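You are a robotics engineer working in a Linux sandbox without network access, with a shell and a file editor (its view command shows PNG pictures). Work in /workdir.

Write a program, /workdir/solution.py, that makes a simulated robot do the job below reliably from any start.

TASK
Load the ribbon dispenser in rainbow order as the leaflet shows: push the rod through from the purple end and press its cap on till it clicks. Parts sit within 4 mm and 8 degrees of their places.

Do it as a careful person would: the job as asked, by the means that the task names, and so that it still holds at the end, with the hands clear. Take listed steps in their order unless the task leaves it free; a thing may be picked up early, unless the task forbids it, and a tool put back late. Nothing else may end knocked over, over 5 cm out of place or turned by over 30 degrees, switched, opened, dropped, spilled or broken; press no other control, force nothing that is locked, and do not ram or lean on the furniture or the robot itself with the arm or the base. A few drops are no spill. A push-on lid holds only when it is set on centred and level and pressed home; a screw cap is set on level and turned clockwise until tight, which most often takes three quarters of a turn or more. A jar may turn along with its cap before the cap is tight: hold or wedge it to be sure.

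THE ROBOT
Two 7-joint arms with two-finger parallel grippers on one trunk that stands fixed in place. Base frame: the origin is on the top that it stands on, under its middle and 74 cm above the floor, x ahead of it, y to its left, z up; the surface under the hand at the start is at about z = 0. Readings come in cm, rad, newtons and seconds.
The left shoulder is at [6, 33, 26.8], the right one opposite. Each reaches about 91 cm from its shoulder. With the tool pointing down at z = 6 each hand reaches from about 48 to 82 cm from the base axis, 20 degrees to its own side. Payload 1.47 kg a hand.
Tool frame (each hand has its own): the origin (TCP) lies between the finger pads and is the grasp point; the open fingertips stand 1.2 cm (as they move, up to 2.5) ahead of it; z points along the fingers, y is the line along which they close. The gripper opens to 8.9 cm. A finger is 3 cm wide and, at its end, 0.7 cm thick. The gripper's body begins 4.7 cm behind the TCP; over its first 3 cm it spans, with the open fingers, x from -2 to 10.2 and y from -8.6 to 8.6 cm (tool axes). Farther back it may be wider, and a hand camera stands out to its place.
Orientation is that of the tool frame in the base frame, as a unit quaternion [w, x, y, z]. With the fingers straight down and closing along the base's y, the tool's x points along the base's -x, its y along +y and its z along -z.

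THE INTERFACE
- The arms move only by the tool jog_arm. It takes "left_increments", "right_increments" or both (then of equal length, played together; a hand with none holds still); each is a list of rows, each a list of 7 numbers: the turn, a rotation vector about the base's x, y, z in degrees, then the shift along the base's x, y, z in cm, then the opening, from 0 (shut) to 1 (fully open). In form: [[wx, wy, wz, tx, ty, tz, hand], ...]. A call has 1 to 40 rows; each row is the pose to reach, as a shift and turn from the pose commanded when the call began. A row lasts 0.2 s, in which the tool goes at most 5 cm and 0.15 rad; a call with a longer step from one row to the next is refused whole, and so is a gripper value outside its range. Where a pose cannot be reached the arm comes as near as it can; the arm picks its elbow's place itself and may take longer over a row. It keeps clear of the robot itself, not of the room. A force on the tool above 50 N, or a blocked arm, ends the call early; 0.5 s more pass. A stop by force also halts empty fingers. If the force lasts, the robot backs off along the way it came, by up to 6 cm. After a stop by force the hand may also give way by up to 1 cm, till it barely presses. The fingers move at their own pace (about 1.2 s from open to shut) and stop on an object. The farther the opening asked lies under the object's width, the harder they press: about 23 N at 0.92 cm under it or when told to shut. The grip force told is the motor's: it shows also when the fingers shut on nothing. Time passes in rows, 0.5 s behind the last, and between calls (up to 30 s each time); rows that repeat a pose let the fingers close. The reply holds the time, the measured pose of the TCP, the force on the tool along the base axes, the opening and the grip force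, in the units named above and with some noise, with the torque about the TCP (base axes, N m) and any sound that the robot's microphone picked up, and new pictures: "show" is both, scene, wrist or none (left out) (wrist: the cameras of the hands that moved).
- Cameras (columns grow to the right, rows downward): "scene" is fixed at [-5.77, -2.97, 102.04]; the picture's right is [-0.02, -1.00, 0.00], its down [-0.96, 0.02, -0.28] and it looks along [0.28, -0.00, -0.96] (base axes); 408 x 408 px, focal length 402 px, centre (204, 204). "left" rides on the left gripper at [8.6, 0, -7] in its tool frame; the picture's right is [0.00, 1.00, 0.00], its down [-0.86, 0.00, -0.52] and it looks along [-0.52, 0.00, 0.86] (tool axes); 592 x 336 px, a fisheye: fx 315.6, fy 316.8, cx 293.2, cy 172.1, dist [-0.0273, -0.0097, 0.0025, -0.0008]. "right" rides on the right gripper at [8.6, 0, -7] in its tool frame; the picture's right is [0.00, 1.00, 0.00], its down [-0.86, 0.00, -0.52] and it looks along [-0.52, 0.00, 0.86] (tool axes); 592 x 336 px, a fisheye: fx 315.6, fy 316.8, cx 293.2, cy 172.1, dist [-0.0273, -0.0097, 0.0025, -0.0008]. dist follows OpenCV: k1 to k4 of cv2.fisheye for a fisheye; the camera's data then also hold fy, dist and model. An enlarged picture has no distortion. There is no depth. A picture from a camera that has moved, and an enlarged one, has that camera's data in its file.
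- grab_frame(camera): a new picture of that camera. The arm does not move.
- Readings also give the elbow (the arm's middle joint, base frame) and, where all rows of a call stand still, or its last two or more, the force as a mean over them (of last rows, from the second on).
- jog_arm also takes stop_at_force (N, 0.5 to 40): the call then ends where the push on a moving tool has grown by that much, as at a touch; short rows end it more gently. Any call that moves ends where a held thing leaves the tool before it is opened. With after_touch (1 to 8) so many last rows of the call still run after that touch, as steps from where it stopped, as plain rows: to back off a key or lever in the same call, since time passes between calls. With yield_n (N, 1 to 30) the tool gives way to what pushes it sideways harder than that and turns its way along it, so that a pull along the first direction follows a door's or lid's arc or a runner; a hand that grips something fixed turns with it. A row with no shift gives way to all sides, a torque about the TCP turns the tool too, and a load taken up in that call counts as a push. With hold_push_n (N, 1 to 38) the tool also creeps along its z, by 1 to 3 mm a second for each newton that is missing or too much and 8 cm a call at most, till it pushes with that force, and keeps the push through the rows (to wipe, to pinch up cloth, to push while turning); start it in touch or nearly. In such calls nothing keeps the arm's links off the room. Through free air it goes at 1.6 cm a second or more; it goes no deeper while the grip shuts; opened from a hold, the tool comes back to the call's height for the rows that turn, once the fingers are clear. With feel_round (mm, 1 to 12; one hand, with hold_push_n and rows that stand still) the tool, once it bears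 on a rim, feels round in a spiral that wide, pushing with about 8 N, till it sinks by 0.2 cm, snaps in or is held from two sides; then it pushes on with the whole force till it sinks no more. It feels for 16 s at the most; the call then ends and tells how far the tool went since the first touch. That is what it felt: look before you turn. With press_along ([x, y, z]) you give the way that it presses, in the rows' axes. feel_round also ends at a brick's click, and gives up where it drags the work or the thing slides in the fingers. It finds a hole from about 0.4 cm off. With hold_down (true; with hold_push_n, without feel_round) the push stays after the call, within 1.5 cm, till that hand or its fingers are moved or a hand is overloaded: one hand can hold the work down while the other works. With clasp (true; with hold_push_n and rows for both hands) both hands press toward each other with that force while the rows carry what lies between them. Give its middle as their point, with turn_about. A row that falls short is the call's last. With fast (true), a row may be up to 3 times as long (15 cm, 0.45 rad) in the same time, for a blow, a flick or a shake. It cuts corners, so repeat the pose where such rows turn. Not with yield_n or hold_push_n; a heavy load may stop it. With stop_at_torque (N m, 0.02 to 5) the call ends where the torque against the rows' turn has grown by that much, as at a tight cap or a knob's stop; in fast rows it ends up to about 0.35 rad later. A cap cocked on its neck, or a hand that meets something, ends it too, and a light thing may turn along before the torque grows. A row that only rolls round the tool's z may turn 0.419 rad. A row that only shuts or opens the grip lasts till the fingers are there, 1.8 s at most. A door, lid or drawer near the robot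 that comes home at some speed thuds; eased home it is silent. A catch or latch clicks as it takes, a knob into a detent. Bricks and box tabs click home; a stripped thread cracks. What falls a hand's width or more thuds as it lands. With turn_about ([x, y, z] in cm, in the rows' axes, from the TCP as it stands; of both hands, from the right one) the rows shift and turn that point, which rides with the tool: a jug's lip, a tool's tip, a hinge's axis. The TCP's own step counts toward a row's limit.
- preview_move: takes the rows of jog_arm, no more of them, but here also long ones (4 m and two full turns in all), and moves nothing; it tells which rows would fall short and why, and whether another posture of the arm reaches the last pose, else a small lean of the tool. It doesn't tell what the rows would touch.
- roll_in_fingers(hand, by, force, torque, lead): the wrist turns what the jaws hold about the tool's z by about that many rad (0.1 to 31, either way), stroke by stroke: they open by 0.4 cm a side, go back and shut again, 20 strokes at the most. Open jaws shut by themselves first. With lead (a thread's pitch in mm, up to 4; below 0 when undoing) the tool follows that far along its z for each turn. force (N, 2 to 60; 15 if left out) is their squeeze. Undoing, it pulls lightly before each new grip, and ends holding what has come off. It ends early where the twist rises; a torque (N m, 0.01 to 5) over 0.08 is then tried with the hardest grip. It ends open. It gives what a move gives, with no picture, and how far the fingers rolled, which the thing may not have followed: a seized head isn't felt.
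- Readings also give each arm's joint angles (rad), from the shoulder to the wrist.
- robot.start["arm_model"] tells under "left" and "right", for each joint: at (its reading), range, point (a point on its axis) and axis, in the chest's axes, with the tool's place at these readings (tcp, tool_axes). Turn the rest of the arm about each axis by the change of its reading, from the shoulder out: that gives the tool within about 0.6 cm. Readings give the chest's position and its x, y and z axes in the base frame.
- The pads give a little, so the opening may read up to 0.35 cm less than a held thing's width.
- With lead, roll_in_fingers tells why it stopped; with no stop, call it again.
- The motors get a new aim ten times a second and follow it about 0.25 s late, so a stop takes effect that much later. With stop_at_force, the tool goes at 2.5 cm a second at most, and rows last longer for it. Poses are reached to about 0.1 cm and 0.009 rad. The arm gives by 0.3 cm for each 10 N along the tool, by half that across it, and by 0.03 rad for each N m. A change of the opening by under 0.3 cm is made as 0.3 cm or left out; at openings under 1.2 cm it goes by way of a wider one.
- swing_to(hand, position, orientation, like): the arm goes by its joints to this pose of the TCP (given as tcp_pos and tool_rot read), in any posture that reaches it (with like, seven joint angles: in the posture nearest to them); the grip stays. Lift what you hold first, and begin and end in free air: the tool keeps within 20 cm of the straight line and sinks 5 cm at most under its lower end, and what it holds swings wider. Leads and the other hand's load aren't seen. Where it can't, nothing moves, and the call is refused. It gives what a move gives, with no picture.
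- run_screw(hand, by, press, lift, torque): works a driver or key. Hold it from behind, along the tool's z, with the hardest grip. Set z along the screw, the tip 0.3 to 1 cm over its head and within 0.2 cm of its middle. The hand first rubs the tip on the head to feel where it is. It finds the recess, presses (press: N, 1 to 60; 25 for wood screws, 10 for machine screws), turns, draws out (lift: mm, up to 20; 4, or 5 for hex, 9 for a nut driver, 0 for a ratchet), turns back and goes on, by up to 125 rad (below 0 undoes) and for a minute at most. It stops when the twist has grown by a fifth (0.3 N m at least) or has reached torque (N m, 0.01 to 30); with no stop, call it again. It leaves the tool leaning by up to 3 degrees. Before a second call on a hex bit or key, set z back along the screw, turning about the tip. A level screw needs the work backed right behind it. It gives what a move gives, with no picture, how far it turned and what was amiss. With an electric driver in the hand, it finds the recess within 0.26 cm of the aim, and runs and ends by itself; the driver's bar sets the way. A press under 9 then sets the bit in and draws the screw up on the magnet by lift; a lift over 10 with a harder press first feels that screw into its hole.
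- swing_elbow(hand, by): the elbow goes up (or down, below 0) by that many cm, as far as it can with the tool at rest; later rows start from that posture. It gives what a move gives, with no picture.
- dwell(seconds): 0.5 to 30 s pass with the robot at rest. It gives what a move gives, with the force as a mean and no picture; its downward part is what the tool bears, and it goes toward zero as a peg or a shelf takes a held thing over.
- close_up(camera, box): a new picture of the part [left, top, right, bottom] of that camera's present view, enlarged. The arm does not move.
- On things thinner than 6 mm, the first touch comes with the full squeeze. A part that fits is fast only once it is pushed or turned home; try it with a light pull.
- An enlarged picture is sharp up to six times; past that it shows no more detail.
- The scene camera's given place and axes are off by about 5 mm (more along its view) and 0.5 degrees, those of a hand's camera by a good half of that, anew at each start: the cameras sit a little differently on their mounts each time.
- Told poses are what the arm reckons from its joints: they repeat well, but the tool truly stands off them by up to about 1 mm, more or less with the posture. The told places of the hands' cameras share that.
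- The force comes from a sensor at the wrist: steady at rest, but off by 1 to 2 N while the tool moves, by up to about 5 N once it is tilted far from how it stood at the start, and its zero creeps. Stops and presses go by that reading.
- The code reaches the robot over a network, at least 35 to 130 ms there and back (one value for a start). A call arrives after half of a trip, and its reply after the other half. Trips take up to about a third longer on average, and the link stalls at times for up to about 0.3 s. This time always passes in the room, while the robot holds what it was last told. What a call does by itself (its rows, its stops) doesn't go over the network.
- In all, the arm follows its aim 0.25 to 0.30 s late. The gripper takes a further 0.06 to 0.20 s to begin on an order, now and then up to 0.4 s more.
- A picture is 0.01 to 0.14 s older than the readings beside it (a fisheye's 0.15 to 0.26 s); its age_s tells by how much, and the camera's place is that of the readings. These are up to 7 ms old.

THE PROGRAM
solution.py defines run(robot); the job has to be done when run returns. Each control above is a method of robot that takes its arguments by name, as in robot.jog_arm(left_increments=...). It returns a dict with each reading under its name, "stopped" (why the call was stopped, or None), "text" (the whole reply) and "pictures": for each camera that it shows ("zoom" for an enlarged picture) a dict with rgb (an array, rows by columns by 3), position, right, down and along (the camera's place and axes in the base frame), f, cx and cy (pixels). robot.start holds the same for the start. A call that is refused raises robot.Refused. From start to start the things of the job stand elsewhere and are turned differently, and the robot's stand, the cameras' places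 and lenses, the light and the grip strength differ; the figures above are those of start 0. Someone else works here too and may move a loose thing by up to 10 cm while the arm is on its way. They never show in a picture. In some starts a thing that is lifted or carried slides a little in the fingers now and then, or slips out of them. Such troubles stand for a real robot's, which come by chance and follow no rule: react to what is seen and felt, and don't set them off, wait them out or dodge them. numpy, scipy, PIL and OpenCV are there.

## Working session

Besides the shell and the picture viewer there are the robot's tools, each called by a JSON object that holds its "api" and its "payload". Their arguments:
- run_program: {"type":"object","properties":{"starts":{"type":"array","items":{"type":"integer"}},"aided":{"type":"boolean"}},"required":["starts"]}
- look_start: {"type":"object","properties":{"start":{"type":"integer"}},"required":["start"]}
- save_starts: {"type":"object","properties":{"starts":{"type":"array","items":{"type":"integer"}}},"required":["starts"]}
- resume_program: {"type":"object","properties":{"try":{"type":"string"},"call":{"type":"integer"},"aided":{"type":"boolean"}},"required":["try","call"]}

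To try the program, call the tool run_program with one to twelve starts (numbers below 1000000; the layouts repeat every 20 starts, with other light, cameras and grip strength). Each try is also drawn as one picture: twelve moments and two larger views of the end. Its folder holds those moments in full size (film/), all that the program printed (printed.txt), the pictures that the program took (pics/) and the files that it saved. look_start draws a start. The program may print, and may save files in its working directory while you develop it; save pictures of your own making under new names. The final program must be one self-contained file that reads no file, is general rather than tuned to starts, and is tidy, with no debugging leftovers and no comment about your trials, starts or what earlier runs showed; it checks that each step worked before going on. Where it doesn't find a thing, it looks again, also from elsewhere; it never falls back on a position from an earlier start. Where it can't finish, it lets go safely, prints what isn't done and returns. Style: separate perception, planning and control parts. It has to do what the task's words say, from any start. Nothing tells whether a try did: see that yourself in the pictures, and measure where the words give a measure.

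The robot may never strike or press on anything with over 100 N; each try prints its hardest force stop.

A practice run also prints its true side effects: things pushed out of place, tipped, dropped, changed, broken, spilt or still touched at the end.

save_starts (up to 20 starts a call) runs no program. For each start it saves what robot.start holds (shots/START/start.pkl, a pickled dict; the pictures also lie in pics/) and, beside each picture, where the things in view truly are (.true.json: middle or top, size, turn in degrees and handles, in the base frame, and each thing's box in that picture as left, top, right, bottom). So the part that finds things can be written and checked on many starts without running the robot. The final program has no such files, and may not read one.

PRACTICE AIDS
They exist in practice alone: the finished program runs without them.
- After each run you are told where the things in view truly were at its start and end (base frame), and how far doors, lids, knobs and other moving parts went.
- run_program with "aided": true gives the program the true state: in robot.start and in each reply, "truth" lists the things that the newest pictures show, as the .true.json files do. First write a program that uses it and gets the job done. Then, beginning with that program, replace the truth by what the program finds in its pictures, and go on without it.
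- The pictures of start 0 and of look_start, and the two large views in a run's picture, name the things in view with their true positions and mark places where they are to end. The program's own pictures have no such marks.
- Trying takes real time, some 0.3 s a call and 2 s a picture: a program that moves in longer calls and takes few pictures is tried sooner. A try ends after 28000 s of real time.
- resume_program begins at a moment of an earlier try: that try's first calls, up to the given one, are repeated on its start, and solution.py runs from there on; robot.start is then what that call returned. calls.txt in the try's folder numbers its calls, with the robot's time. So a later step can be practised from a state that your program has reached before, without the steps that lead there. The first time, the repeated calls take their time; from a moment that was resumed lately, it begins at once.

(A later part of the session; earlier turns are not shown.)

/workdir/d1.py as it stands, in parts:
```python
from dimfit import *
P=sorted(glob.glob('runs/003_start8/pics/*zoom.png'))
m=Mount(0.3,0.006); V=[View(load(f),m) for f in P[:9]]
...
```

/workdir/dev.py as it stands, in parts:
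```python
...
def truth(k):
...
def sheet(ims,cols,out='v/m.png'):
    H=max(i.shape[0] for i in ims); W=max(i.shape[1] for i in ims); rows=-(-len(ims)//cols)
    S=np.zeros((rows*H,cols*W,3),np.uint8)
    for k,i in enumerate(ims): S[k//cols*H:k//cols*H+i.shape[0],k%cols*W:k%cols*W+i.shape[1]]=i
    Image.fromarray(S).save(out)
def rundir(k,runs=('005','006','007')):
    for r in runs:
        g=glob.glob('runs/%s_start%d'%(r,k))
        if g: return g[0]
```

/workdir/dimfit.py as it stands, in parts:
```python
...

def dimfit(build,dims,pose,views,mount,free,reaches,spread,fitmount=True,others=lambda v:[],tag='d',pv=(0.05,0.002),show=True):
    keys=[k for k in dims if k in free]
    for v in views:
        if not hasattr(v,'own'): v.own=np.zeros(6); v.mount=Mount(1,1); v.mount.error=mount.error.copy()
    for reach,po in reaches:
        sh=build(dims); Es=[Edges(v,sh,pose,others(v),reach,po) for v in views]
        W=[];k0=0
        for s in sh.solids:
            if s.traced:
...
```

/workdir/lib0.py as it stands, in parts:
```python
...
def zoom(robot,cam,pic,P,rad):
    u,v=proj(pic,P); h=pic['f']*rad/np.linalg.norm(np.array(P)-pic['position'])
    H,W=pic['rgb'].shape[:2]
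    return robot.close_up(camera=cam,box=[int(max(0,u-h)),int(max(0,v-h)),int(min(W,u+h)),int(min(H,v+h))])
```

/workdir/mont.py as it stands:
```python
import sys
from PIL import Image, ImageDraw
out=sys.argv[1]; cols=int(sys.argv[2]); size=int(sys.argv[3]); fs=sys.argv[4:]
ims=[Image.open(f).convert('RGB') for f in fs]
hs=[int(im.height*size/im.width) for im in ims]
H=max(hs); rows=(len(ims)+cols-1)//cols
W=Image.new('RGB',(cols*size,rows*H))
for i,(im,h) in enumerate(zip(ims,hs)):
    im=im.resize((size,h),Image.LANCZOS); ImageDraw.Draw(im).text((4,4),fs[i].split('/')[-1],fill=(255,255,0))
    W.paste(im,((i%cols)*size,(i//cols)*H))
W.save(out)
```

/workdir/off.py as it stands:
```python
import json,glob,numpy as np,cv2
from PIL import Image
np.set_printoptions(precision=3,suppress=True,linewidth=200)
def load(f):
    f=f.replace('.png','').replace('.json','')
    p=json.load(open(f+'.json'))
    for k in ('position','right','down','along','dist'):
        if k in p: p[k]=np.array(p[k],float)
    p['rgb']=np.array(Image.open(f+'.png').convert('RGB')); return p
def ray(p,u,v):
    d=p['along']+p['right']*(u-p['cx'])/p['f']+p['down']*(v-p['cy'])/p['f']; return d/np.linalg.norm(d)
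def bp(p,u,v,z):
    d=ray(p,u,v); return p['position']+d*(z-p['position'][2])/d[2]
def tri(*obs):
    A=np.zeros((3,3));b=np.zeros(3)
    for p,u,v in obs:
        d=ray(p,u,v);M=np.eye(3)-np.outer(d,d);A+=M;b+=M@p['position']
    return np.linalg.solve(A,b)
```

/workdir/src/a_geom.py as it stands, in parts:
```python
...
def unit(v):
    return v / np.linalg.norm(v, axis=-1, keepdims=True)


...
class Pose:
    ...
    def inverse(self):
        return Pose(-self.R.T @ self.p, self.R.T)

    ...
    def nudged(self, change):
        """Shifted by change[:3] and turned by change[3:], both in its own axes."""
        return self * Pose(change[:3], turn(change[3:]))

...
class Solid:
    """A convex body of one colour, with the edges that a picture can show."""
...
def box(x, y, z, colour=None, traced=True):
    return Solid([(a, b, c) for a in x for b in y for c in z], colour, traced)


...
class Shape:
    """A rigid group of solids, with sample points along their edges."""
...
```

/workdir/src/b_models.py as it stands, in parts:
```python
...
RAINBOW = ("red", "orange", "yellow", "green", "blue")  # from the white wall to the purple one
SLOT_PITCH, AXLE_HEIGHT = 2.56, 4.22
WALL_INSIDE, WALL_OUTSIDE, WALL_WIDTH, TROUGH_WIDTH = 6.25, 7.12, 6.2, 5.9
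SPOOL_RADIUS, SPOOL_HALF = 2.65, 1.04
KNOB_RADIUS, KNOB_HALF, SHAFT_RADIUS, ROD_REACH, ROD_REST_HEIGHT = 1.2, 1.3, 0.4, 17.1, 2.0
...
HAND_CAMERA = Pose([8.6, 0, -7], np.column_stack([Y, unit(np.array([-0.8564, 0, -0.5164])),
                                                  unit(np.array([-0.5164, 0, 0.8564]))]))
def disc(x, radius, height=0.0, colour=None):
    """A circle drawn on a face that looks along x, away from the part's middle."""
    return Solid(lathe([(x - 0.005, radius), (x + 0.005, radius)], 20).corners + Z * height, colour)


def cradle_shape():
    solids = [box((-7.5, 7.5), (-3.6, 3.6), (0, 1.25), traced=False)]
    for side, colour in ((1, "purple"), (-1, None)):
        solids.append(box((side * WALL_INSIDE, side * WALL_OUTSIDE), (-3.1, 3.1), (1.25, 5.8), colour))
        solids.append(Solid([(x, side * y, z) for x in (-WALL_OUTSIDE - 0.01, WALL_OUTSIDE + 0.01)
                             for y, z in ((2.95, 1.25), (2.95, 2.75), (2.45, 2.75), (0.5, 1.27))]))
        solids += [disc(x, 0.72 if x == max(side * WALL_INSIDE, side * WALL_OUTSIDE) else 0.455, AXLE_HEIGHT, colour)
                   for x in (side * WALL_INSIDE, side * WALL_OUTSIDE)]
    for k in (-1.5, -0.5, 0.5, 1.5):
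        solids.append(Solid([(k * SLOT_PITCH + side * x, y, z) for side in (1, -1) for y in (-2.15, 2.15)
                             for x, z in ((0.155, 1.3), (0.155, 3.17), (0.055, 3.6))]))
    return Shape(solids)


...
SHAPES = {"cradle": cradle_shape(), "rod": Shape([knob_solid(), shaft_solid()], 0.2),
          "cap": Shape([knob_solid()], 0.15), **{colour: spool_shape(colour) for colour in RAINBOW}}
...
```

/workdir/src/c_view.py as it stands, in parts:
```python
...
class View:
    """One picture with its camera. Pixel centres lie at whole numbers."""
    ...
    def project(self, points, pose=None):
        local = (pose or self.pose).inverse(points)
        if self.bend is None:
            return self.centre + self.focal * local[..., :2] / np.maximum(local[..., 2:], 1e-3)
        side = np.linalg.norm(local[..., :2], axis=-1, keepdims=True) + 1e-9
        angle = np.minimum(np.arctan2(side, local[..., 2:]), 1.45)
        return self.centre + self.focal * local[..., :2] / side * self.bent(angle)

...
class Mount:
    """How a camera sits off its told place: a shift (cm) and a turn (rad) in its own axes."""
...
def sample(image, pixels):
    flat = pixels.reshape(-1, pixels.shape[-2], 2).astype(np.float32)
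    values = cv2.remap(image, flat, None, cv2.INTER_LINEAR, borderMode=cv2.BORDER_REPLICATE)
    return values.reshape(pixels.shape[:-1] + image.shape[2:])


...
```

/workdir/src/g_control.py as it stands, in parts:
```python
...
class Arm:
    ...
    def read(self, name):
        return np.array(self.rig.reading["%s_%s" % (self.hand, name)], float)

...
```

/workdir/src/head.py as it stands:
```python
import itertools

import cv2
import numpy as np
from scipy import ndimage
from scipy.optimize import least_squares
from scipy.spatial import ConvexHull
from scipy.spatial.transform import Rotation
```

View /workdir/v/m.png

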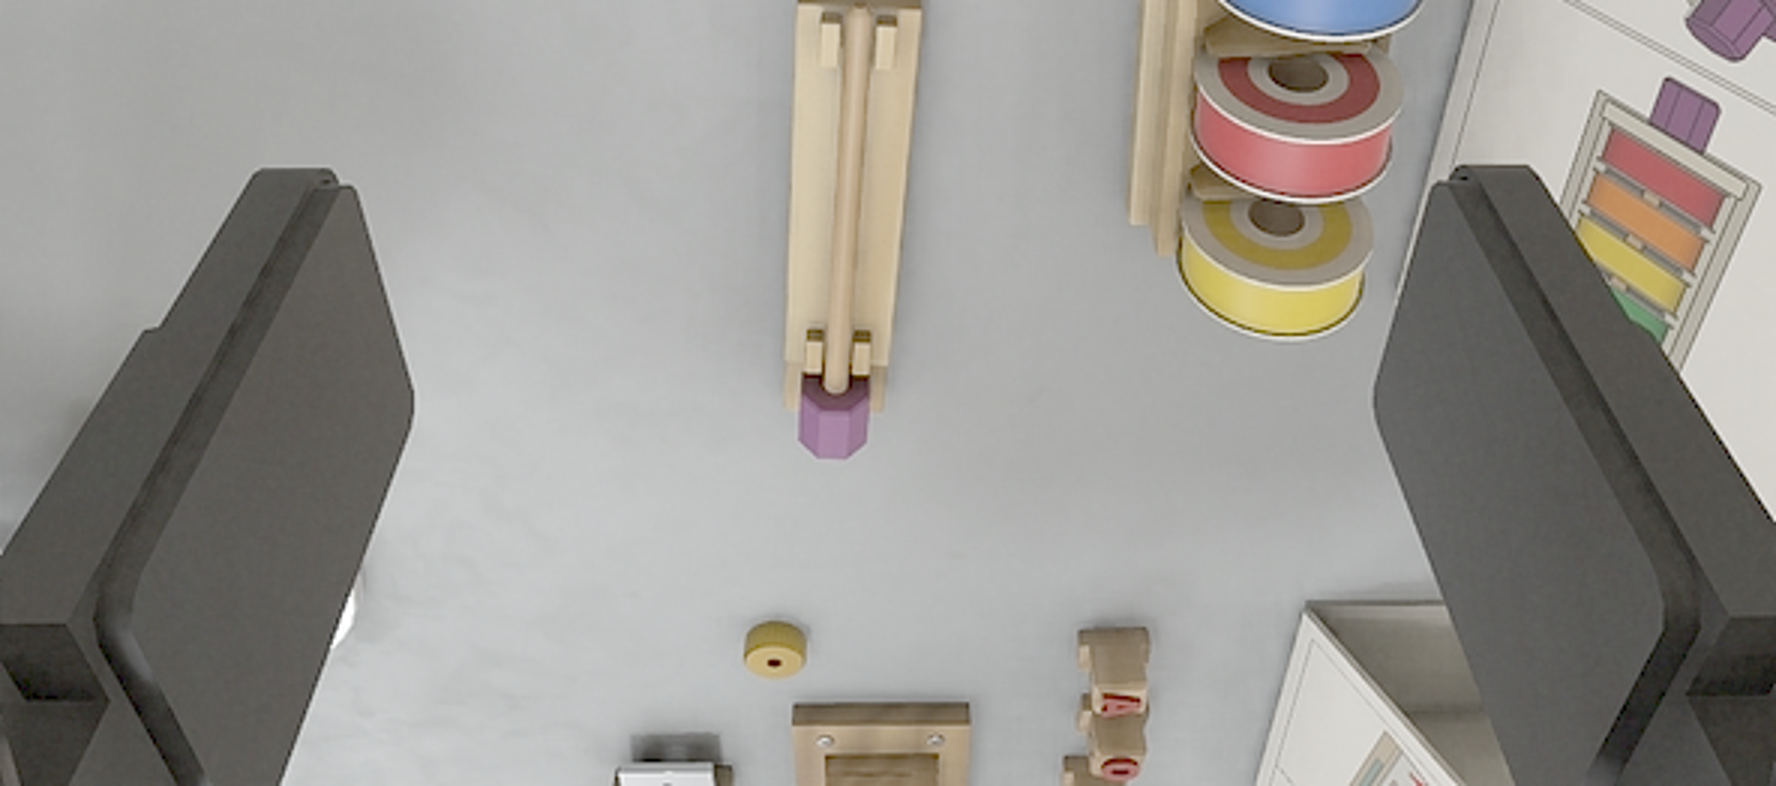

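```bash
cd /workdir; cat > cal1.py <<'E'
exec(open('dev.py').read())
src=open('dimfit.py').read(); exec(src[src.index('def dimfit'):])
out={}
for k in range(12):
    d=rundir(k); P,T=truth(k)
    zs=sorted(glob.glob(d+'/pics/*zoom.png'))
    fing={'left':zs[0],'right':zs[1]}; rest=zs[2:]
    C=P['cradle'].p
    hands=[h for h,s in (('left',1),('right',-1)) if s*C[1]>=-13 and C[0]>=20]
    if len(rest)!=3*len(hands): print(k,'count',len(rest),hands); continue
    for i,h in enumerate(hands):
        m=Mount(0.3,0.006)
        views=[View(load(f),m) for f in rest[3*i:3*i+3]]
        print(k,h,P['cradle'])
        _,pose=dimfit(lambda d:SHAPES['cradle'],{},P['cradle'],views,m,[],[(25,True),(12,True),(8,False),(4,False),(2,False),(2,False)],[.3,.3,.01,.001,.001,.02],pv=(0.03,0.0015),show=False)
        out[k,h]=(m.error.copy(),fing[h])
pickle.dump(out,open('cal1.pkl','wb'))
E
time python3 cal1.py | grep -v '^{'
```

```text
1 left [34.50 -12.40 0.00] heading -1.0 slope 0.0
[34.55 -12.44 -0.00] heading -1.1 slope 0.0 mount [-0.13   0.102 -0.005] [ 0.112 -0.053  0.007] mad 0.21589660795872967
1 right [34.50 -12.40 0.00] heading -1.0 slope 0.0
[34.48 -12.41 0.00] heading -1.3 slope 0.0 mount [-0.007 -0.058  0.084] [ 0.138 -0.052 -0.029] mad 0.2421967249066705
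2 left [34.20 16.40 0.00] heading -94.0 slope 0.0
[34.24 16.37 0.00] heading -93.4 slope -0.0 mount [-0.072  0.09   0.373] [-0.112  0.025  0.037] mad 0.20537960967067456
3 right [36.70 -25.40 0.00] heading -141.0 slope 0.0
[36.57 -25.52 0.00] heading -140.7 slope 0.0 mount [0.218 0.234 0.408] [ 0.083 -0.118 -0.139] mad 0.7197880891858861
4 left [34.30 17.60 0.00] heading -98.0 slope 0.0
[34.23 17.56 0.00] heading -98.1 slope -0.0 mount [0.043 0.156 0.512] [-0.056 -0.127 -0.09 ] mad 0.2811153837340299
5 left [34.50 8.90 0.00] heading 83.0 slope 0.0
[34.56 8.98 0.00] heading 82.7 slope 0.0 mount [0.086 0.288 0.269] [ 0.019 -0.128 -0.106] mad 0.20618956472782346
5 right [34.50 8.90 0.00] heading 83.0 slope 0.0
[34.58 8.89 0.00] heading 83.1 slope -0.0 mount [-0.097  0.11   0.547] [-0.04  -0.037  0.009] mad 0.34665096252105443
6 left [29.60 2.10 0.00] heading 88.0 slope 0.0
[29.64 2.13 0.00] heading 88.5 slope 0.1 mount [ 0.046 -0.009  0.174] [ 0.182 -0.103 -0.077] mad 0.24724926019849014
6 right [29.60 2.10 0.00] heading 88.0 slope 0.0
[29.54 2.07 0.00] heading 88.3 slope 0.0 mount [ 0.107 -0.1    0.601] [-0.115  0.099  0.028] mad 0.19173860106733054
7 right [38.00 -17.80 0.00] heading -15.0 slope 0.0
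[37.96 -17.86 0.00] heading -15.1 slope -0.1 mount [0.083 0.106 0.699] [ 0.068 -0.081 -0.075] mad 0.33564470407622626
8 left [33.30 7.20 0.00] heading -90.0 slope 0.0
[33.32 7.14 0.00] heading -89.5 slope 0.0 mount [-0.067  0.005  0.341] [0.078 0.1   0.081] mad 0.17619533439494325
8 right [33.30 7.20 0.00] heading -90.0 slope 0.0
[33.28 7.08 -0.00] heading -89.3 slope 0.0 mount [-0.029  0.109  0.043] [ 0.104 -0.127 -0.067] mad 0.20185293775931826
9 right [26.20 -17.70 0.00] heading 122.0 slope 0.0
[26.15 -17.71 0.00] heading 121.9 slope 0.0 mount [0.06  0.063 0.376] [ 0.206 -0.025 -0.037] mad 0.20862297276650738
10 left [21.70 10.20 0.00] heading 178.0 slope 0.0
[21.67 10.20 0.00] heading 177.4 slope 0.0 mount [-0.049  0.393  0.375] [ 0.013 -0.035 -0.007] mad 0.2707681749096567
10 right [21.70 10.20 0.00] heading 178.0 slope 0.0
[21.65 10.23 0.00] heading 177.7 slope 0.0 mount [0.112 0.051 0.373] [0.181 0.112 0.033] mad 0.1951281647894084
11 left [33.50 -8.70 0.00] heading -72.0 slope 0.0
[33.45 -8.66 -0.00] heading -72.3 slope 0.0 mount [-0.076  0.067 -0.308] [-0.026  0.08   0.073] mad 0.23244197257393145
11 right [33.50 -8.70 0.00] heading -72.0 slope 0.0
[33.51 -8.75 0.00] heading -72.7 slope 0.1 mount [-0.222 -0.164 -0.01 ] [-0.109  0.094  0.128] mad 0.2770473214134338
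real	0m16.185s
user	0m15.951s
sys	0m0.295s
```

```bash
cd /workdir; cat > cal2.py <<'E'
exec(open('dev.py').read())
src=open('dimfit.py').read(); exec(src[src.index('def dimfit'):])
cal=pickle.load(open('cal1.pkl','rb'))
def lines(d,gap=8.88):
    # (start, end, inward hint)
    L=[]
    for s in (1,-1):
        y=s*gap/2
        L+=[((d['px'],y+s*d['th'],d['tip']-0.5),(d['px'],y+s*d['th'],d['tip']-1.7)),
            ((d['px']-0.1,y+s*0.3,d['tip2']),(d['px']-0.1,y+s*0.6,d['tip2'])),
            ((1.0,y,d['tip']),(-1.0,y,d['tip'])),
            ((-d['fx'],y,d['tip']-0.6),(-d['fx'],y,d['tip']-2.0))]
    return np.array([np.linspace(a,b,8) for a,b in L])
D=dict(px=1.6,th=0.7,tip=1.2,tip2=1.2,fx=1.5)
ims=[]
obs={}
for k in range(12):
    zs=sorted(glob.glob(rundir(k)+'/pics/*zoom.png'))
    for h,f in zip(('left','right'),zs):
        v=View(load(f),Mount(1,1)); v.told=HAND_CAMERA
        if (k,h) in cal: v.mount.error=cal[k,h][0]-[0,0.08,0.29,0,0,0]
        if (k,h) in cal and len(ims)<6:
            im=cv2.resize((255*(v.rgb/255)**0.5).astype(np.uint8),None,fx=1.5,fy=1.5)
            for p in v.project(lines(D).reshape(-1,3)): cv2.circle(im,tuple(np.round((p+.5)*1.5-.5).astype(int).tolist()),1,(255,0,0),-1)
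            ims.append(im[520:])
sheet(ims,2)
E
python3 cal2.py
```

```text
(no output)
```

View /workdir/v/m.png

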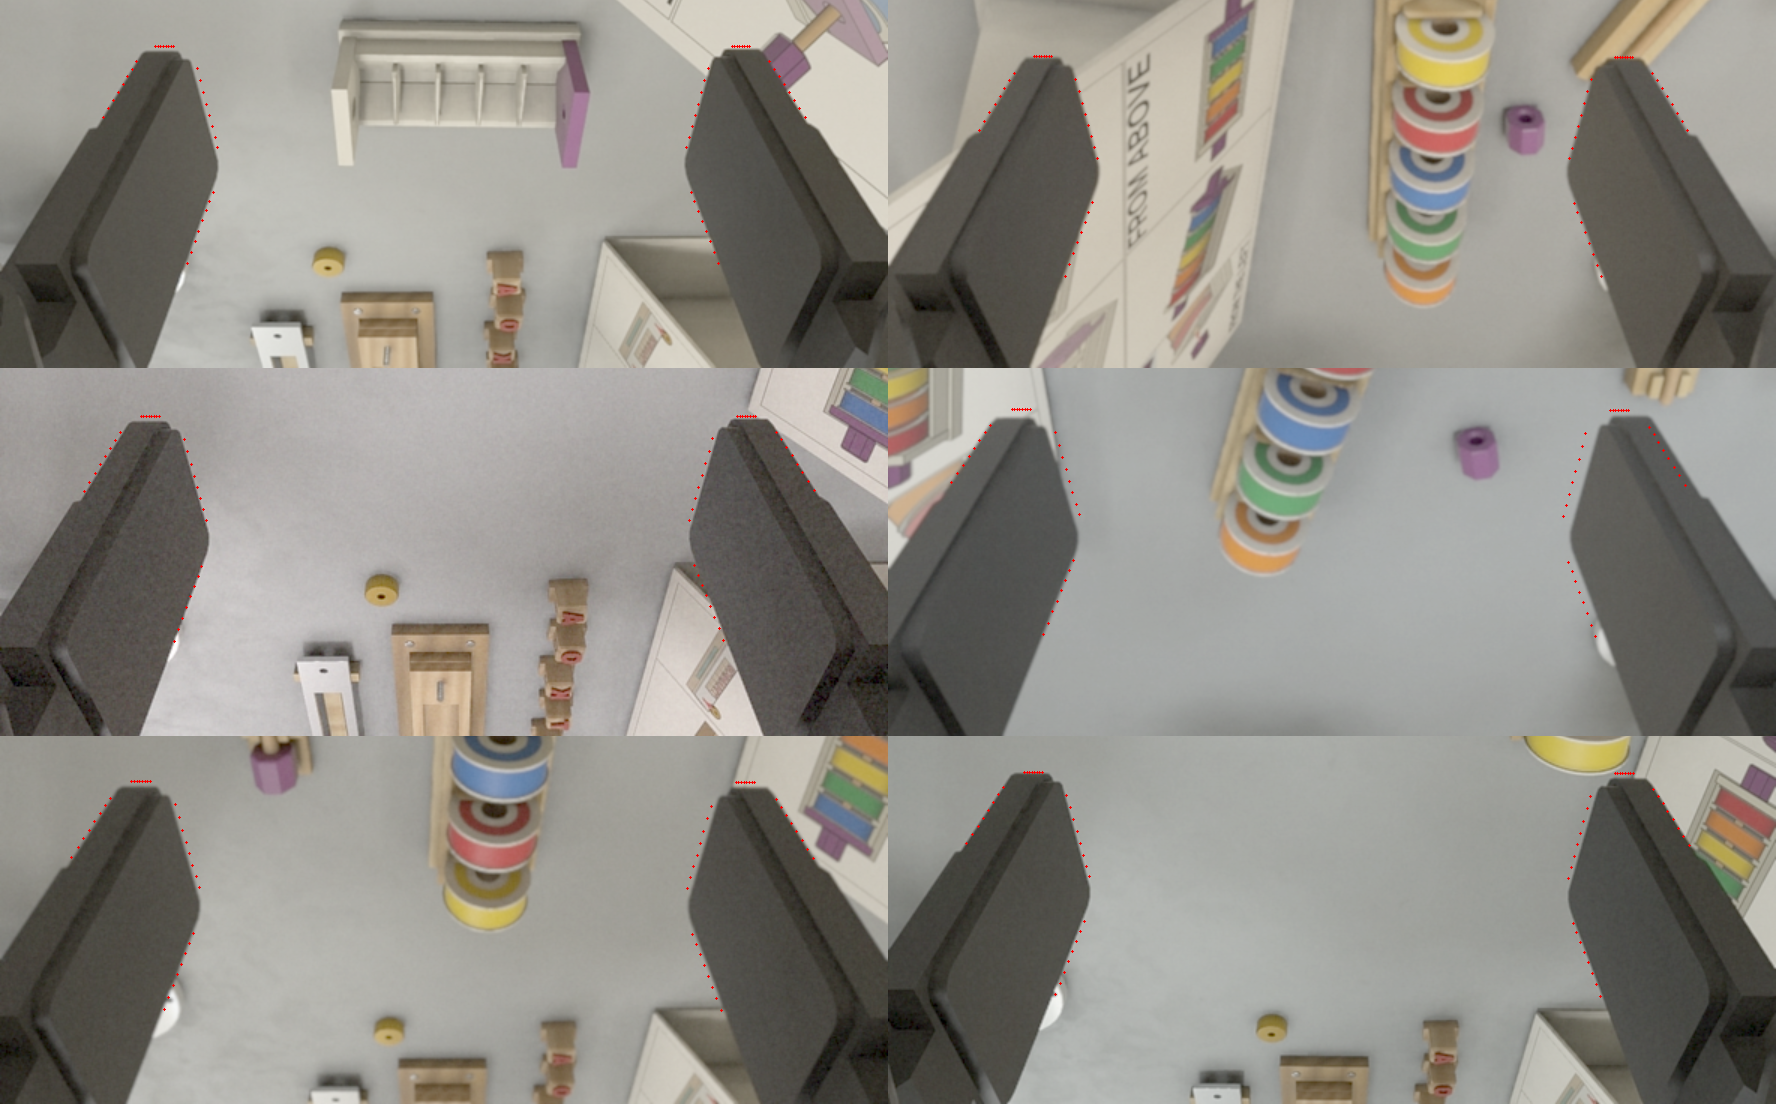

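```bash
cd /workdir; cat > cal3.py <<'E'
exec(open('cal2.py').read().split("ims=[]")[0])
def search(v,P,reach):
    px=v.project(P); al=unit(px[:,-1]-px[:,0]); ac=(al[:,::-1]*[1,-1])[:,None].repeat(P.shape[1],1)
    st=np.arange(-reach,reach+1); g=np.log(v.smooth.mean(2)+8)
    prof=sample(g,(px[:,:,None]+st[:,None]*ac[:,:,None]).reshape(-1,len(st),2))
    r=np.abs(prof[:,2:]-prof[:,:-2]); b=np.clip(r.argmax(1),1,r.shape[1]-2); n=np.arange(len(b))
    prof=sample(v.smooth.mean(2),(px[:,:,None]+st[:,None]*ac[:,:,None]).reshape(-1,len(st),2)); r=np.abs(prof[:,2:]-prof[:,:-2])
    b=np.clip(r.argmax(1),1,r.shape[1]-2)
    lo,pk,hi=r[n,b-1],r[n,b],r[n,b+1]; off=st[1:-1][b]+0.5*(hi-lo)/np.maximum(2*pk-lo-hi,1e-6)
    return px.reshape(-1,2)+off[:,None]*ac.reshape(-1,2),ac.reshape(-1,2)
V={}
for k in range(12):
    zs=sorted(glob.glob(rundir(k)+'/pics/*zoom.png'))
    for h,f in zip(('left','right'),zs):
        v=View(load(f),Mount(1,1)); v.told=HAND_CAMERA; V[k,h]=v
keys=list(D)
for it,reach in enumerate((14,8,5,4)):
    O={kh:search(v,lines(D),reach) for kh,v in V.items()}
    def res(x):
        d=dict(zip(keys,x[:5])); P=lines(d).reshape(-1,3); out=[]
        for i,(kh,v) in enumerate(V.items()):
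            e=x[5+6*i:11+6*i]; out+=[np.sum((v.project(P,HAND_CAMERA.nudged(e))-O[kh][0])*O[kh][1],1)/0.6,e/np.array([.15]*3+[.004]*3)]
        return np.concatenate(out+[(x[:5]-[1.6,.7,1.2,1.2,1.5])/0.3])
    x=least_squares(res,np.r_[[D[k] for k in keys],np.concatenate([v.mount.error for v in V.values()])],loss='soft_l1',x_scale='jac',max_nfev=12).x
    D=dict(zip(keys,x[:5]))
    for i,v in enumerate(V.values()): v.mount.error=x[5+6*i:11+6*i]
print(D,np.median(np.abs(res(x)))*0.6)
for kh,v in V.items():
    e=v.mount.error; c=cal.get(kh,[np.zeros(6)])[0]
    tcp=lambda e:HAND_CAMERA.nudged(e).inverse([0,0,0])-HAND_CAMERA.inverse([0,0,0])
    print(kh,e[:3],np.degrees(e[3:]),'|',tcp(e),tcp(c),v.focal[0])
pickle.dump({kh:v.mount.error for kh,v in V.items()},open('cal3.pkl','wb'))
E
time python3 cal3.py
```

```text
{'px': np.float64(1.6561971107097515), 'th': np.float64(0.6771961902253553), 'tip': np.float64(1.0843871802425897), 'tip2': np.float64(1.0571992862018893), 'fx': np.float64(1.4131448998033262)} 0.08743770907506192
(0, 'left') [-0.09  -0.151  0.267] [0.161 0.019 0.191] | [ 0.099  0.179 -0.278] [0. 0. 0.] 431.2
(0, 'right') [-0.063 -0.041 -0.052] [-0.029 -0.004  0.226] | [0.078 0.035 0.054] [0. 0. 0.] 431.2
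(1, 'left') [-0.105 -0.02  -0.32 ] [-0.023 -0.041  0.227] | [0.128 0.016 0.322] [ 0.14  -0.082 -0.002] 431.2
(1, 'right') [-0.014 -0.131 -0.313] [ 0.074 -0.026 -0.041] | [0.016 0.145 0.308] [ 0.014  0.083 -0.093] 431.2
(2, 'left') [-0.078  0.003  0.032] [-0.046  0.032  0.218] | [ 0.086 -0.012 -0.028] [ 0.07  -0.11  -0.366] 431.2
(2, 'right') [-0.182 -0.122  0.112] [ 0.101 -0.324 -0.037] | [ 0.238  0.14  -0.12 ] [0. 0. 0.] 431.2
(3, 'left') [ 0.224 -0.099 -0.075] [ 0.021  0.051 -0.066] | [-0.238  0.102  0.073] [0. 0. 0.] 431.2
(3, 'right') [0.017 0.051 0.121] [-0.134  0.288  0.115] | [-0.062 -0.075 -0.112] [-0.206 -0.22  -0.412] 431.2
(4, 'left') [0.012 0.06  0.207] [-0.004 -0.046 -0.068] | [-0.008 -0.061 -0.207] [-0.027 -0.166 -0.508] 431.2
(4, 'right') [ 0.117  0.101 -0.068] [ 0.028  0.078 -0.006] | [-0.132 -0.096  0.066] [0. 0. 0.] 431.2
(5, 'left') [ 0.004  0.197 -0.026] [-0.033  0.091 -0.481] | [-0.05  -0.204  0.028] [-0.07  -0.285 -0.27 ] 431.2
(5, 'right') [-0.104  0.071  0.138] [-0.048 -0.15   0.13 ] | [ 0.14  -0.08  -0.135] [ 0.104 -0.117 -0.544] 431.2
(6, 'left') [ 0.028 -0.112 -0.134] [ 0.041 -0.002 -0.218] | [-0.042  0.119  0.131] [-0.033  0.041 -0.186] 431.2
(6, 'right') [ 0.086 -0.124  0.187] [-0.007  0.085 -0.138] | [-0.11   0.123 -0.186] [-0.123  0.08  -0.593] 431.2
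(7, 'left') [ 1.342 -1.156  2.429] [-0.166  5.045 18.066] | [-0.448  1.417 -2.494] [0. 0. 0.] 431.2
(7, 'right') [0.079 0.029 0.347] [ 0.033 -0.093 -0.172] | [-0.073 -0.023 -0.349] [-0.074 -0.095 -0.704] 431.2
(8, 'left') [-0.064 -0.093  0.009] [-0.008  0.12   0.15 ] | [ 0.053  0.092 -0.008] [ 0.055  0.009 -0.346] 431.2
(8, 'right') [ 0.055  0.062 -0.336] [-0.025 -0.382  0.112] | [ 0.024 -0.066  0.338] [ 0.048 -0.091 -0.05 ] 431.2
(9, 'left') [-0.081  0.011 -0.369] [-0.063 -0.02  -0.098] | [ 0.078 -0.023  0.373] [0. 0. 0.] 431.2
(9, 'right') [ 0.07   0.007 -0.002] [ 0.028 -0.068 -0.137] | [-0.067 -0.002 -0.   ] [-0.059 -0.027 -0.389] 431.2
(10, 'left') [-0.095  0.281  0.091] [-0.024  0.022 -0.021] | [ 0.089 -0.286 -0.09 ] [ 0.055 -0.391 -0.376] 431.2
(10, 'right') [ 0.176 -0.034 -0.013] [ 0.039 -0.087  0.325] | [-0.139  0.042  0.011] [-0.129 -0.019 -0.385] 431.2
(11, 'left') [-0.023  0.009 -0.687] [-0.024  0.047 -0.201] | [ 0.001 -0.014  0.689] [ 0.066 -0.072  0.309] 431.2
(11, 'right') [-0.171 -0.216 -0.4  ] [-0.013 -0.057 -0.172] | [0.17  0.214 0.401] [0.214 0.144 0.018] 431.2
real	0m19.717s
user	0m22.539s
sys	0m0.518s
```

```bash
cd /workdir; for k in 0 1 2; do cat shots/$k/pics/000_left.json | cut -c130-; echo; done; cat > cal4.py <<'E'
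exec(open('dev.py').read())
src=open('dimfit.py').read(); exec(src[src.index('def dimfit'):])
M=pickle.load(open('cal3.pkl','rb'))
def build(d):
    solids = [box((-7.5, 7.5), (-3.6, 3.6), (0, 1.25), traced=False)]
    for side, colour in ((1, "purple"), (-1, None)):
        solids.append(box((side * d['wi'], side * d['wo']), (-d['ww'], d['ww']), (1.25, d['top']), colour))
        solids.append(Solid([(x, side * y, z) for x in (-d['wo'] - 0.01, d['wo'] + 0.01)
                             for y, z in ((d['tw'], 1.25), (d['tw'], d['tz']), (d['ti'], d['tz']), (0.5, 1.27))]))
        solids += [disc(x, 0.72 if x == max(side * d['wi'], side * d['wo']) else 0.455, d['az'], colour)
                   for x in (side * d['wi'], side * d['wo'])]
    for k in (-1.5, -0.5, 0.5, 1.5):
        solids.append(Solid([(k * d['p'] + side * x, y, z) for side in (1, -1) for y in (-d['dw'], d['dw'])
                             for x, z in ((0.155, 1.3), (0.155, d['dz']-0.43), (0.055, d['dz']))]))
    return Shape(solids)
D=dict(wi=6.33,wo=7.2,ww=3.14,top=5.8,tw=2.98,tz=2.75,ti=2.48,az=4.22,p=2.59,dw=2.17,dz=3.6)
R=[]
for k in range(12):
    d=rundir(k); P,T=truth(k)
    zs=sorted(glob.glob(d+'/pics/*zoom.png')); rest=zs[2:]
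    C=P['cradle'].p
    hands=[h for h,s in (('left',1),('right',-1)) if s*C[1]>=-13 and C[0]>=20]
    for i,h in enumerate(hands):
        m=Mount(0.02,0.003); m.error=M[k,h].copy()
        views=[View(load(f),m) for f in rest[3*i:3*i+3]]
        dd,pose=dimfit(build,D,P['cradle'],views,m,[],[(12,True),(6,False)],[.3,.3,.1,.001,.001,.02],fitmount=False,pv=(0.03,0.002),show=False)
        dd,pose=dimfit(build,D,pose,views,m,list(D),[(4,False),(3,False),(2,False),(2,False)],[.3,.3,.1,.001,.001,.02],fitmount=False,pv=(0.03,0.002),show=False)
        R.append([*dd.values(),*(pose.p-C)])
print('R',list(D)); print('R',np.array(R)); print('R',np.median(R,0))
E
time python3 cal4.py | grep -v -e '^{' -e heading
```

```text
 -0.8564], "f": 315.6, "cx": 293.2, "cy": 172.1, "fy": 316.8, "dist": [-0.0273, -0.0097, 0.0025, -0.0008], "model": "fisheye", "age_s": 0.201}

.855], "f": 315.6, "cx": 293.2, "cy": 172.1, "fy": 316.8, "dist": [-0.0273, -0.0097, 0.0025, -0.0008], "model": "fisheye", "age_s": 0.182}

-0.8557], "f": 315.6, "cx": 293.2, "cy": 172.1, "fy": 316.8, "dist": [-0.0273, -0.0097, 0.0025, -0.0008], "model": "fisheye", "age_s": 0.237}

R ['wi', 'wo', 'ww', 'top', 'tw', 'tz', 'ti', 'az', 'p', 'dw', 'dz']
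R [[ 6.371  7.263  3.15   5.799  3.012  2.713  2.498  4.208  2.603  2.204  3.617  0.057 -0.049 -0.123]
 [ 6.382  7.274  3.152  5.811  3.017  2.727  2.496  4.219  2.617  2.21   3.619 -0.023 -0.009 -0.08 ]
 [ 6.388  7.283  3.162  5.834  3.021  2.731  2.506  4.252  2.617  2.202  3.637  0.049 -0.034 -0.204]
 [ 6.441  7.349  3.186  5.849  3.062  2.742  2.525  4.247  2.631  2.194  3.715 -0.03  -0.036 -0.173]
 [ 6.381  7.275  3.159  5.822  3.023  2.738  2.499  4.245  2.618  2.2    3.663 -0.056 -0.043 -0.208]
 [ 6.368  7.258  3.15   5.809  3.011  2.723  2.497  4.218  2.61   2.194  3.628  0.061  0.088 -0.144]
 [ 6.375  7.272  3.156  5.803  3.024  2.726  2.498  4.215  2.614  2.207  3.667  0.084  0.01  -0.056]
 [ 6.36   7.257  3.143  5.799  3.011  2.703  2.494  4.241  2.606  2.194  3.646  0.031  0.024 -0.087]
 [ 6.387  7.286  3.162  5.819  3.02   2.715  2.51   4.246  2.617  2.211  3.626 -0.052 -0.015 -0.102]
 [ 6.382  7.279  3.152  5.76   3.027  2.672  2.5    4.169  2.62   2.214  3.598 -0.037 -0.067 -0.067]
 [ 6.376  7.261  3.155  5.817  3.011  2.71   2.502  4.226  2.609  2.194  3.618  0.015 -0.064 -0.119]
 [ 6.359  7.248  3.143  5.78   3.003  2.701  2.494  4.198  2.606  2.19   3.601 -0.021 -0.108  0.023]
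 [ 6.355  7.246  3.14   5.757  3.007  2.689  2.491  4.191  2.602  2.198  3.573 -0.056 -0.     0.061]
 [ 6.376  7.269  3.149  5.833  3.018  2.755  2.493  4.265  2.603  2.205  3.637 -0.028  0.005 -0.207]
 [ 6.377  7.262  3.155  5.794  3.014  2.712  2.499  4.21   2.609  2.2    3.609 -0.047  0.039 -0.037]
 [ 6.372  7.26   3.16   5.803  3.018  2.703  2.501  4.199  2.607  2.22   3.61  -0.045  0.028 -0.086]
 [ 6.377  7.274  3.163  5.807  3.026  2.715  2.504  4.212  2.615  2.229  3.636  0.029 -0.042 -0.122]]
R [ 6.376  7.269  3.155  5.807  3.018  2.715  2.499  4.218  2.61   2.202  3.626 -0.023 -0.015 -0.102]
real	1m15.565s
user	1m14.803s
sys	0m0.494s
```

```bash
cd /workdir; python3 - <<'E'
s=open('src/b_models.py').read()
s=s.replace("SLOT_PITCH, AXLE_HEIGHT = 2.56, 4.22","SLOT_PITCH, AXLE_HEIGHT = 2.6, 4.2").replace("6.25, 7.12, 6.2, 5.9","6.35, 7.25, 6.3, 6.0").replace("2.65, 1.04","2.65, 1.05")
s=s.replace("(-3.1, 3.1)","(-WALL_WIDTH / 2, WALL_WIDTH / 2)").replace("((2.95, 1.25), (2.95, 2.75), (2.45, 2.75), (0.5, 1.27))","((3.0, 1.25), (3.0, 2.7), (2.5, 2.7), (0.5, 1.27))").replace("(-2.15, 2.15)","(-2.2, 2.2)").replace("0.455","0.46")
open('src/b_models.py','w').write(s)
E
python3 mont.py v/m.png 4 444 runs/006_start7/pics/013_zoom.png runs/006_start7/pics/008_left.png runs/006_start7/pics/012_left.png runs/006_start7/pics/022_right.png runs/005_start0/pics/008_left.png runs/005_start0/pics/012_left.png runs/005_start0/pics/019_right.png runs/005_start0/pics/022_right.png runs/006_start9/pics/008_left.png runs/006_start9/pics/012_left.png runs/006_start9/pics/019_right.png runs/006_start9/pics/022_right.png
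```

```text
Traceback (most recent call last):
  File "/workdir/mont.py", line 4, in <module>
    ims=[Image.open(f).convert('RGB') for f in fs]
         ~~~~~~~~~~^^^
FileNotFoundError: [Errno 2] No such file or directory: 'runs/005_start0/pics/008_left.png'
```

View /workdir/v/m.png

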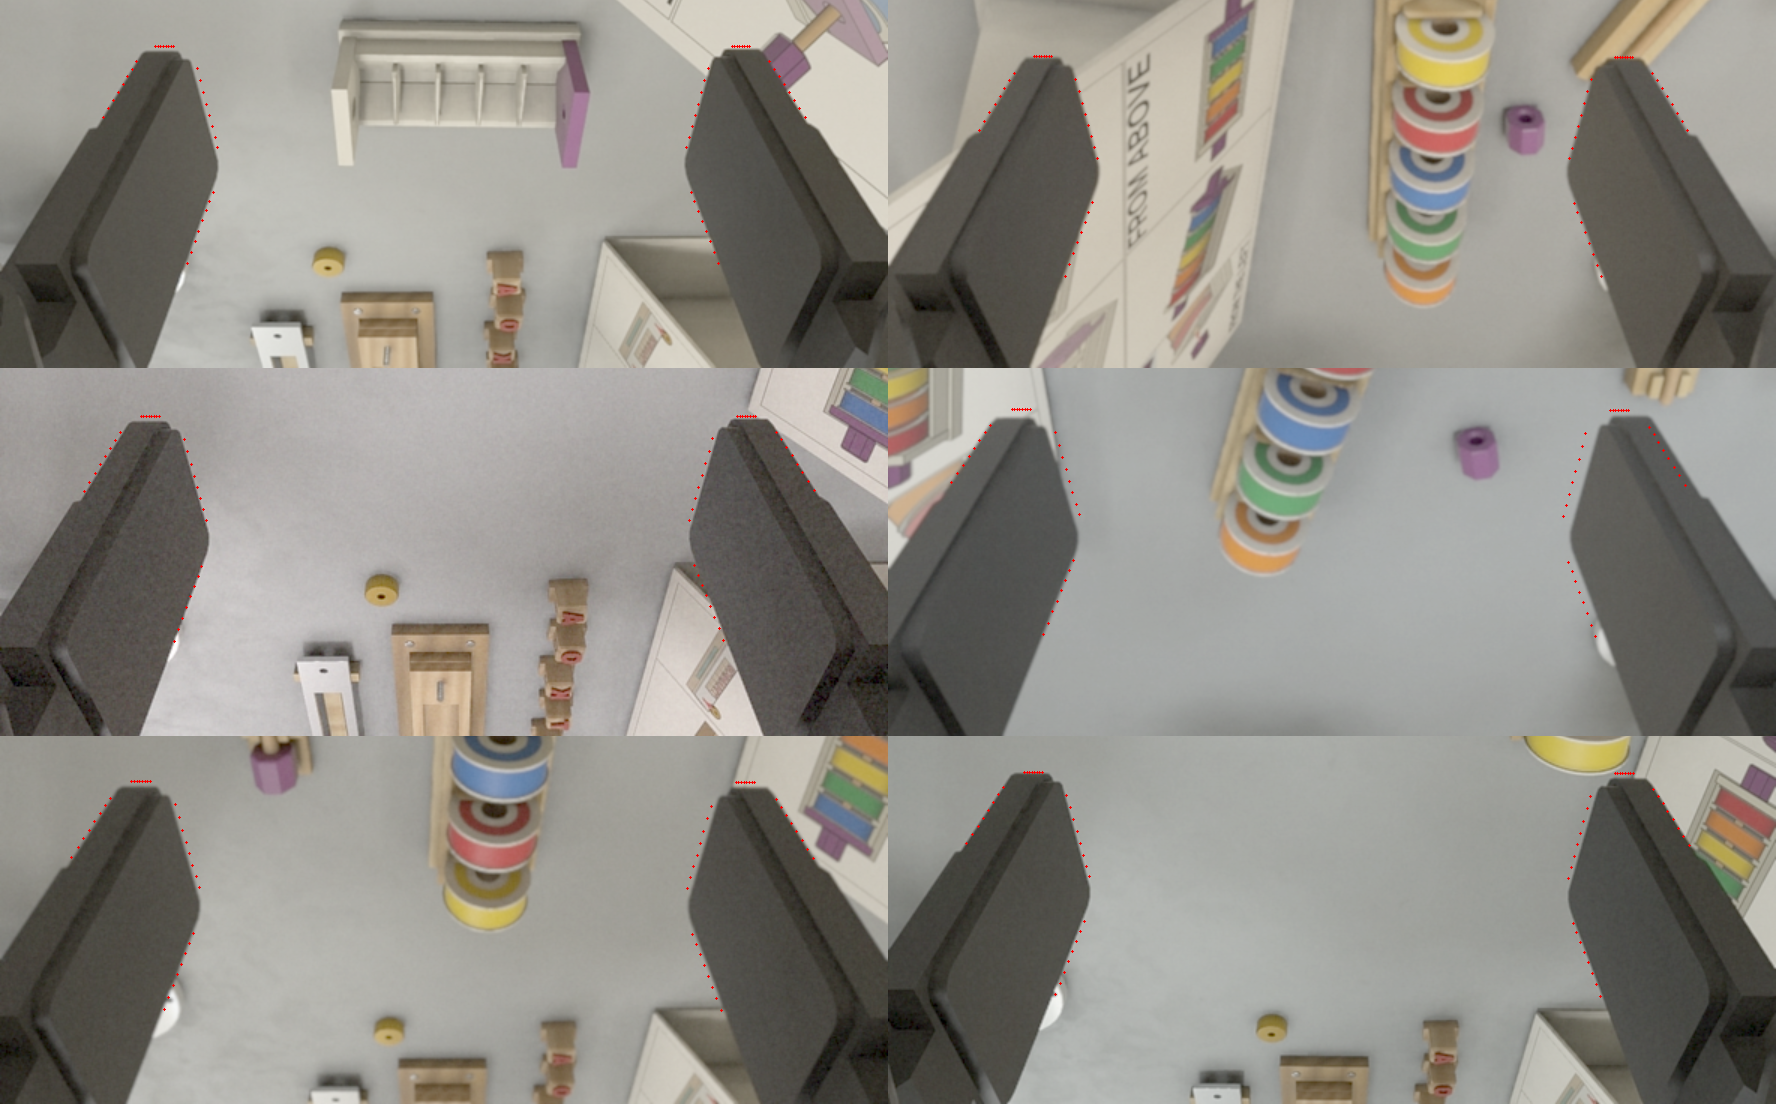

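```bash
cd /workdir; cat >> dev.py <<'E'
def survey_files(k):
    d=rundir(k)
    return sorted(glob.glob(d+'/pics/*_left.png'))[1:3]+sorted(glob.glob(d+'/pics/*_right.png'))[1:3]
E
python3 -c "
exec(open('dev.py').read())
ims=[cv2.resize(load(sorted(glob.glob(rundir(7)+'/pics/*zoom.png'))[0])['rgb'][256:],(444,252))]+[cv2.resize(load(f)['rgb'],(444,252)) for f in survey_files(7)[1:]]
for k in (0,9,2,6): ims+=[cv2.resize(load(f)['rgb'],(444,252)) for f in survey_files(k)]
sheet(ims,4)"
```

```text
(no output)
```

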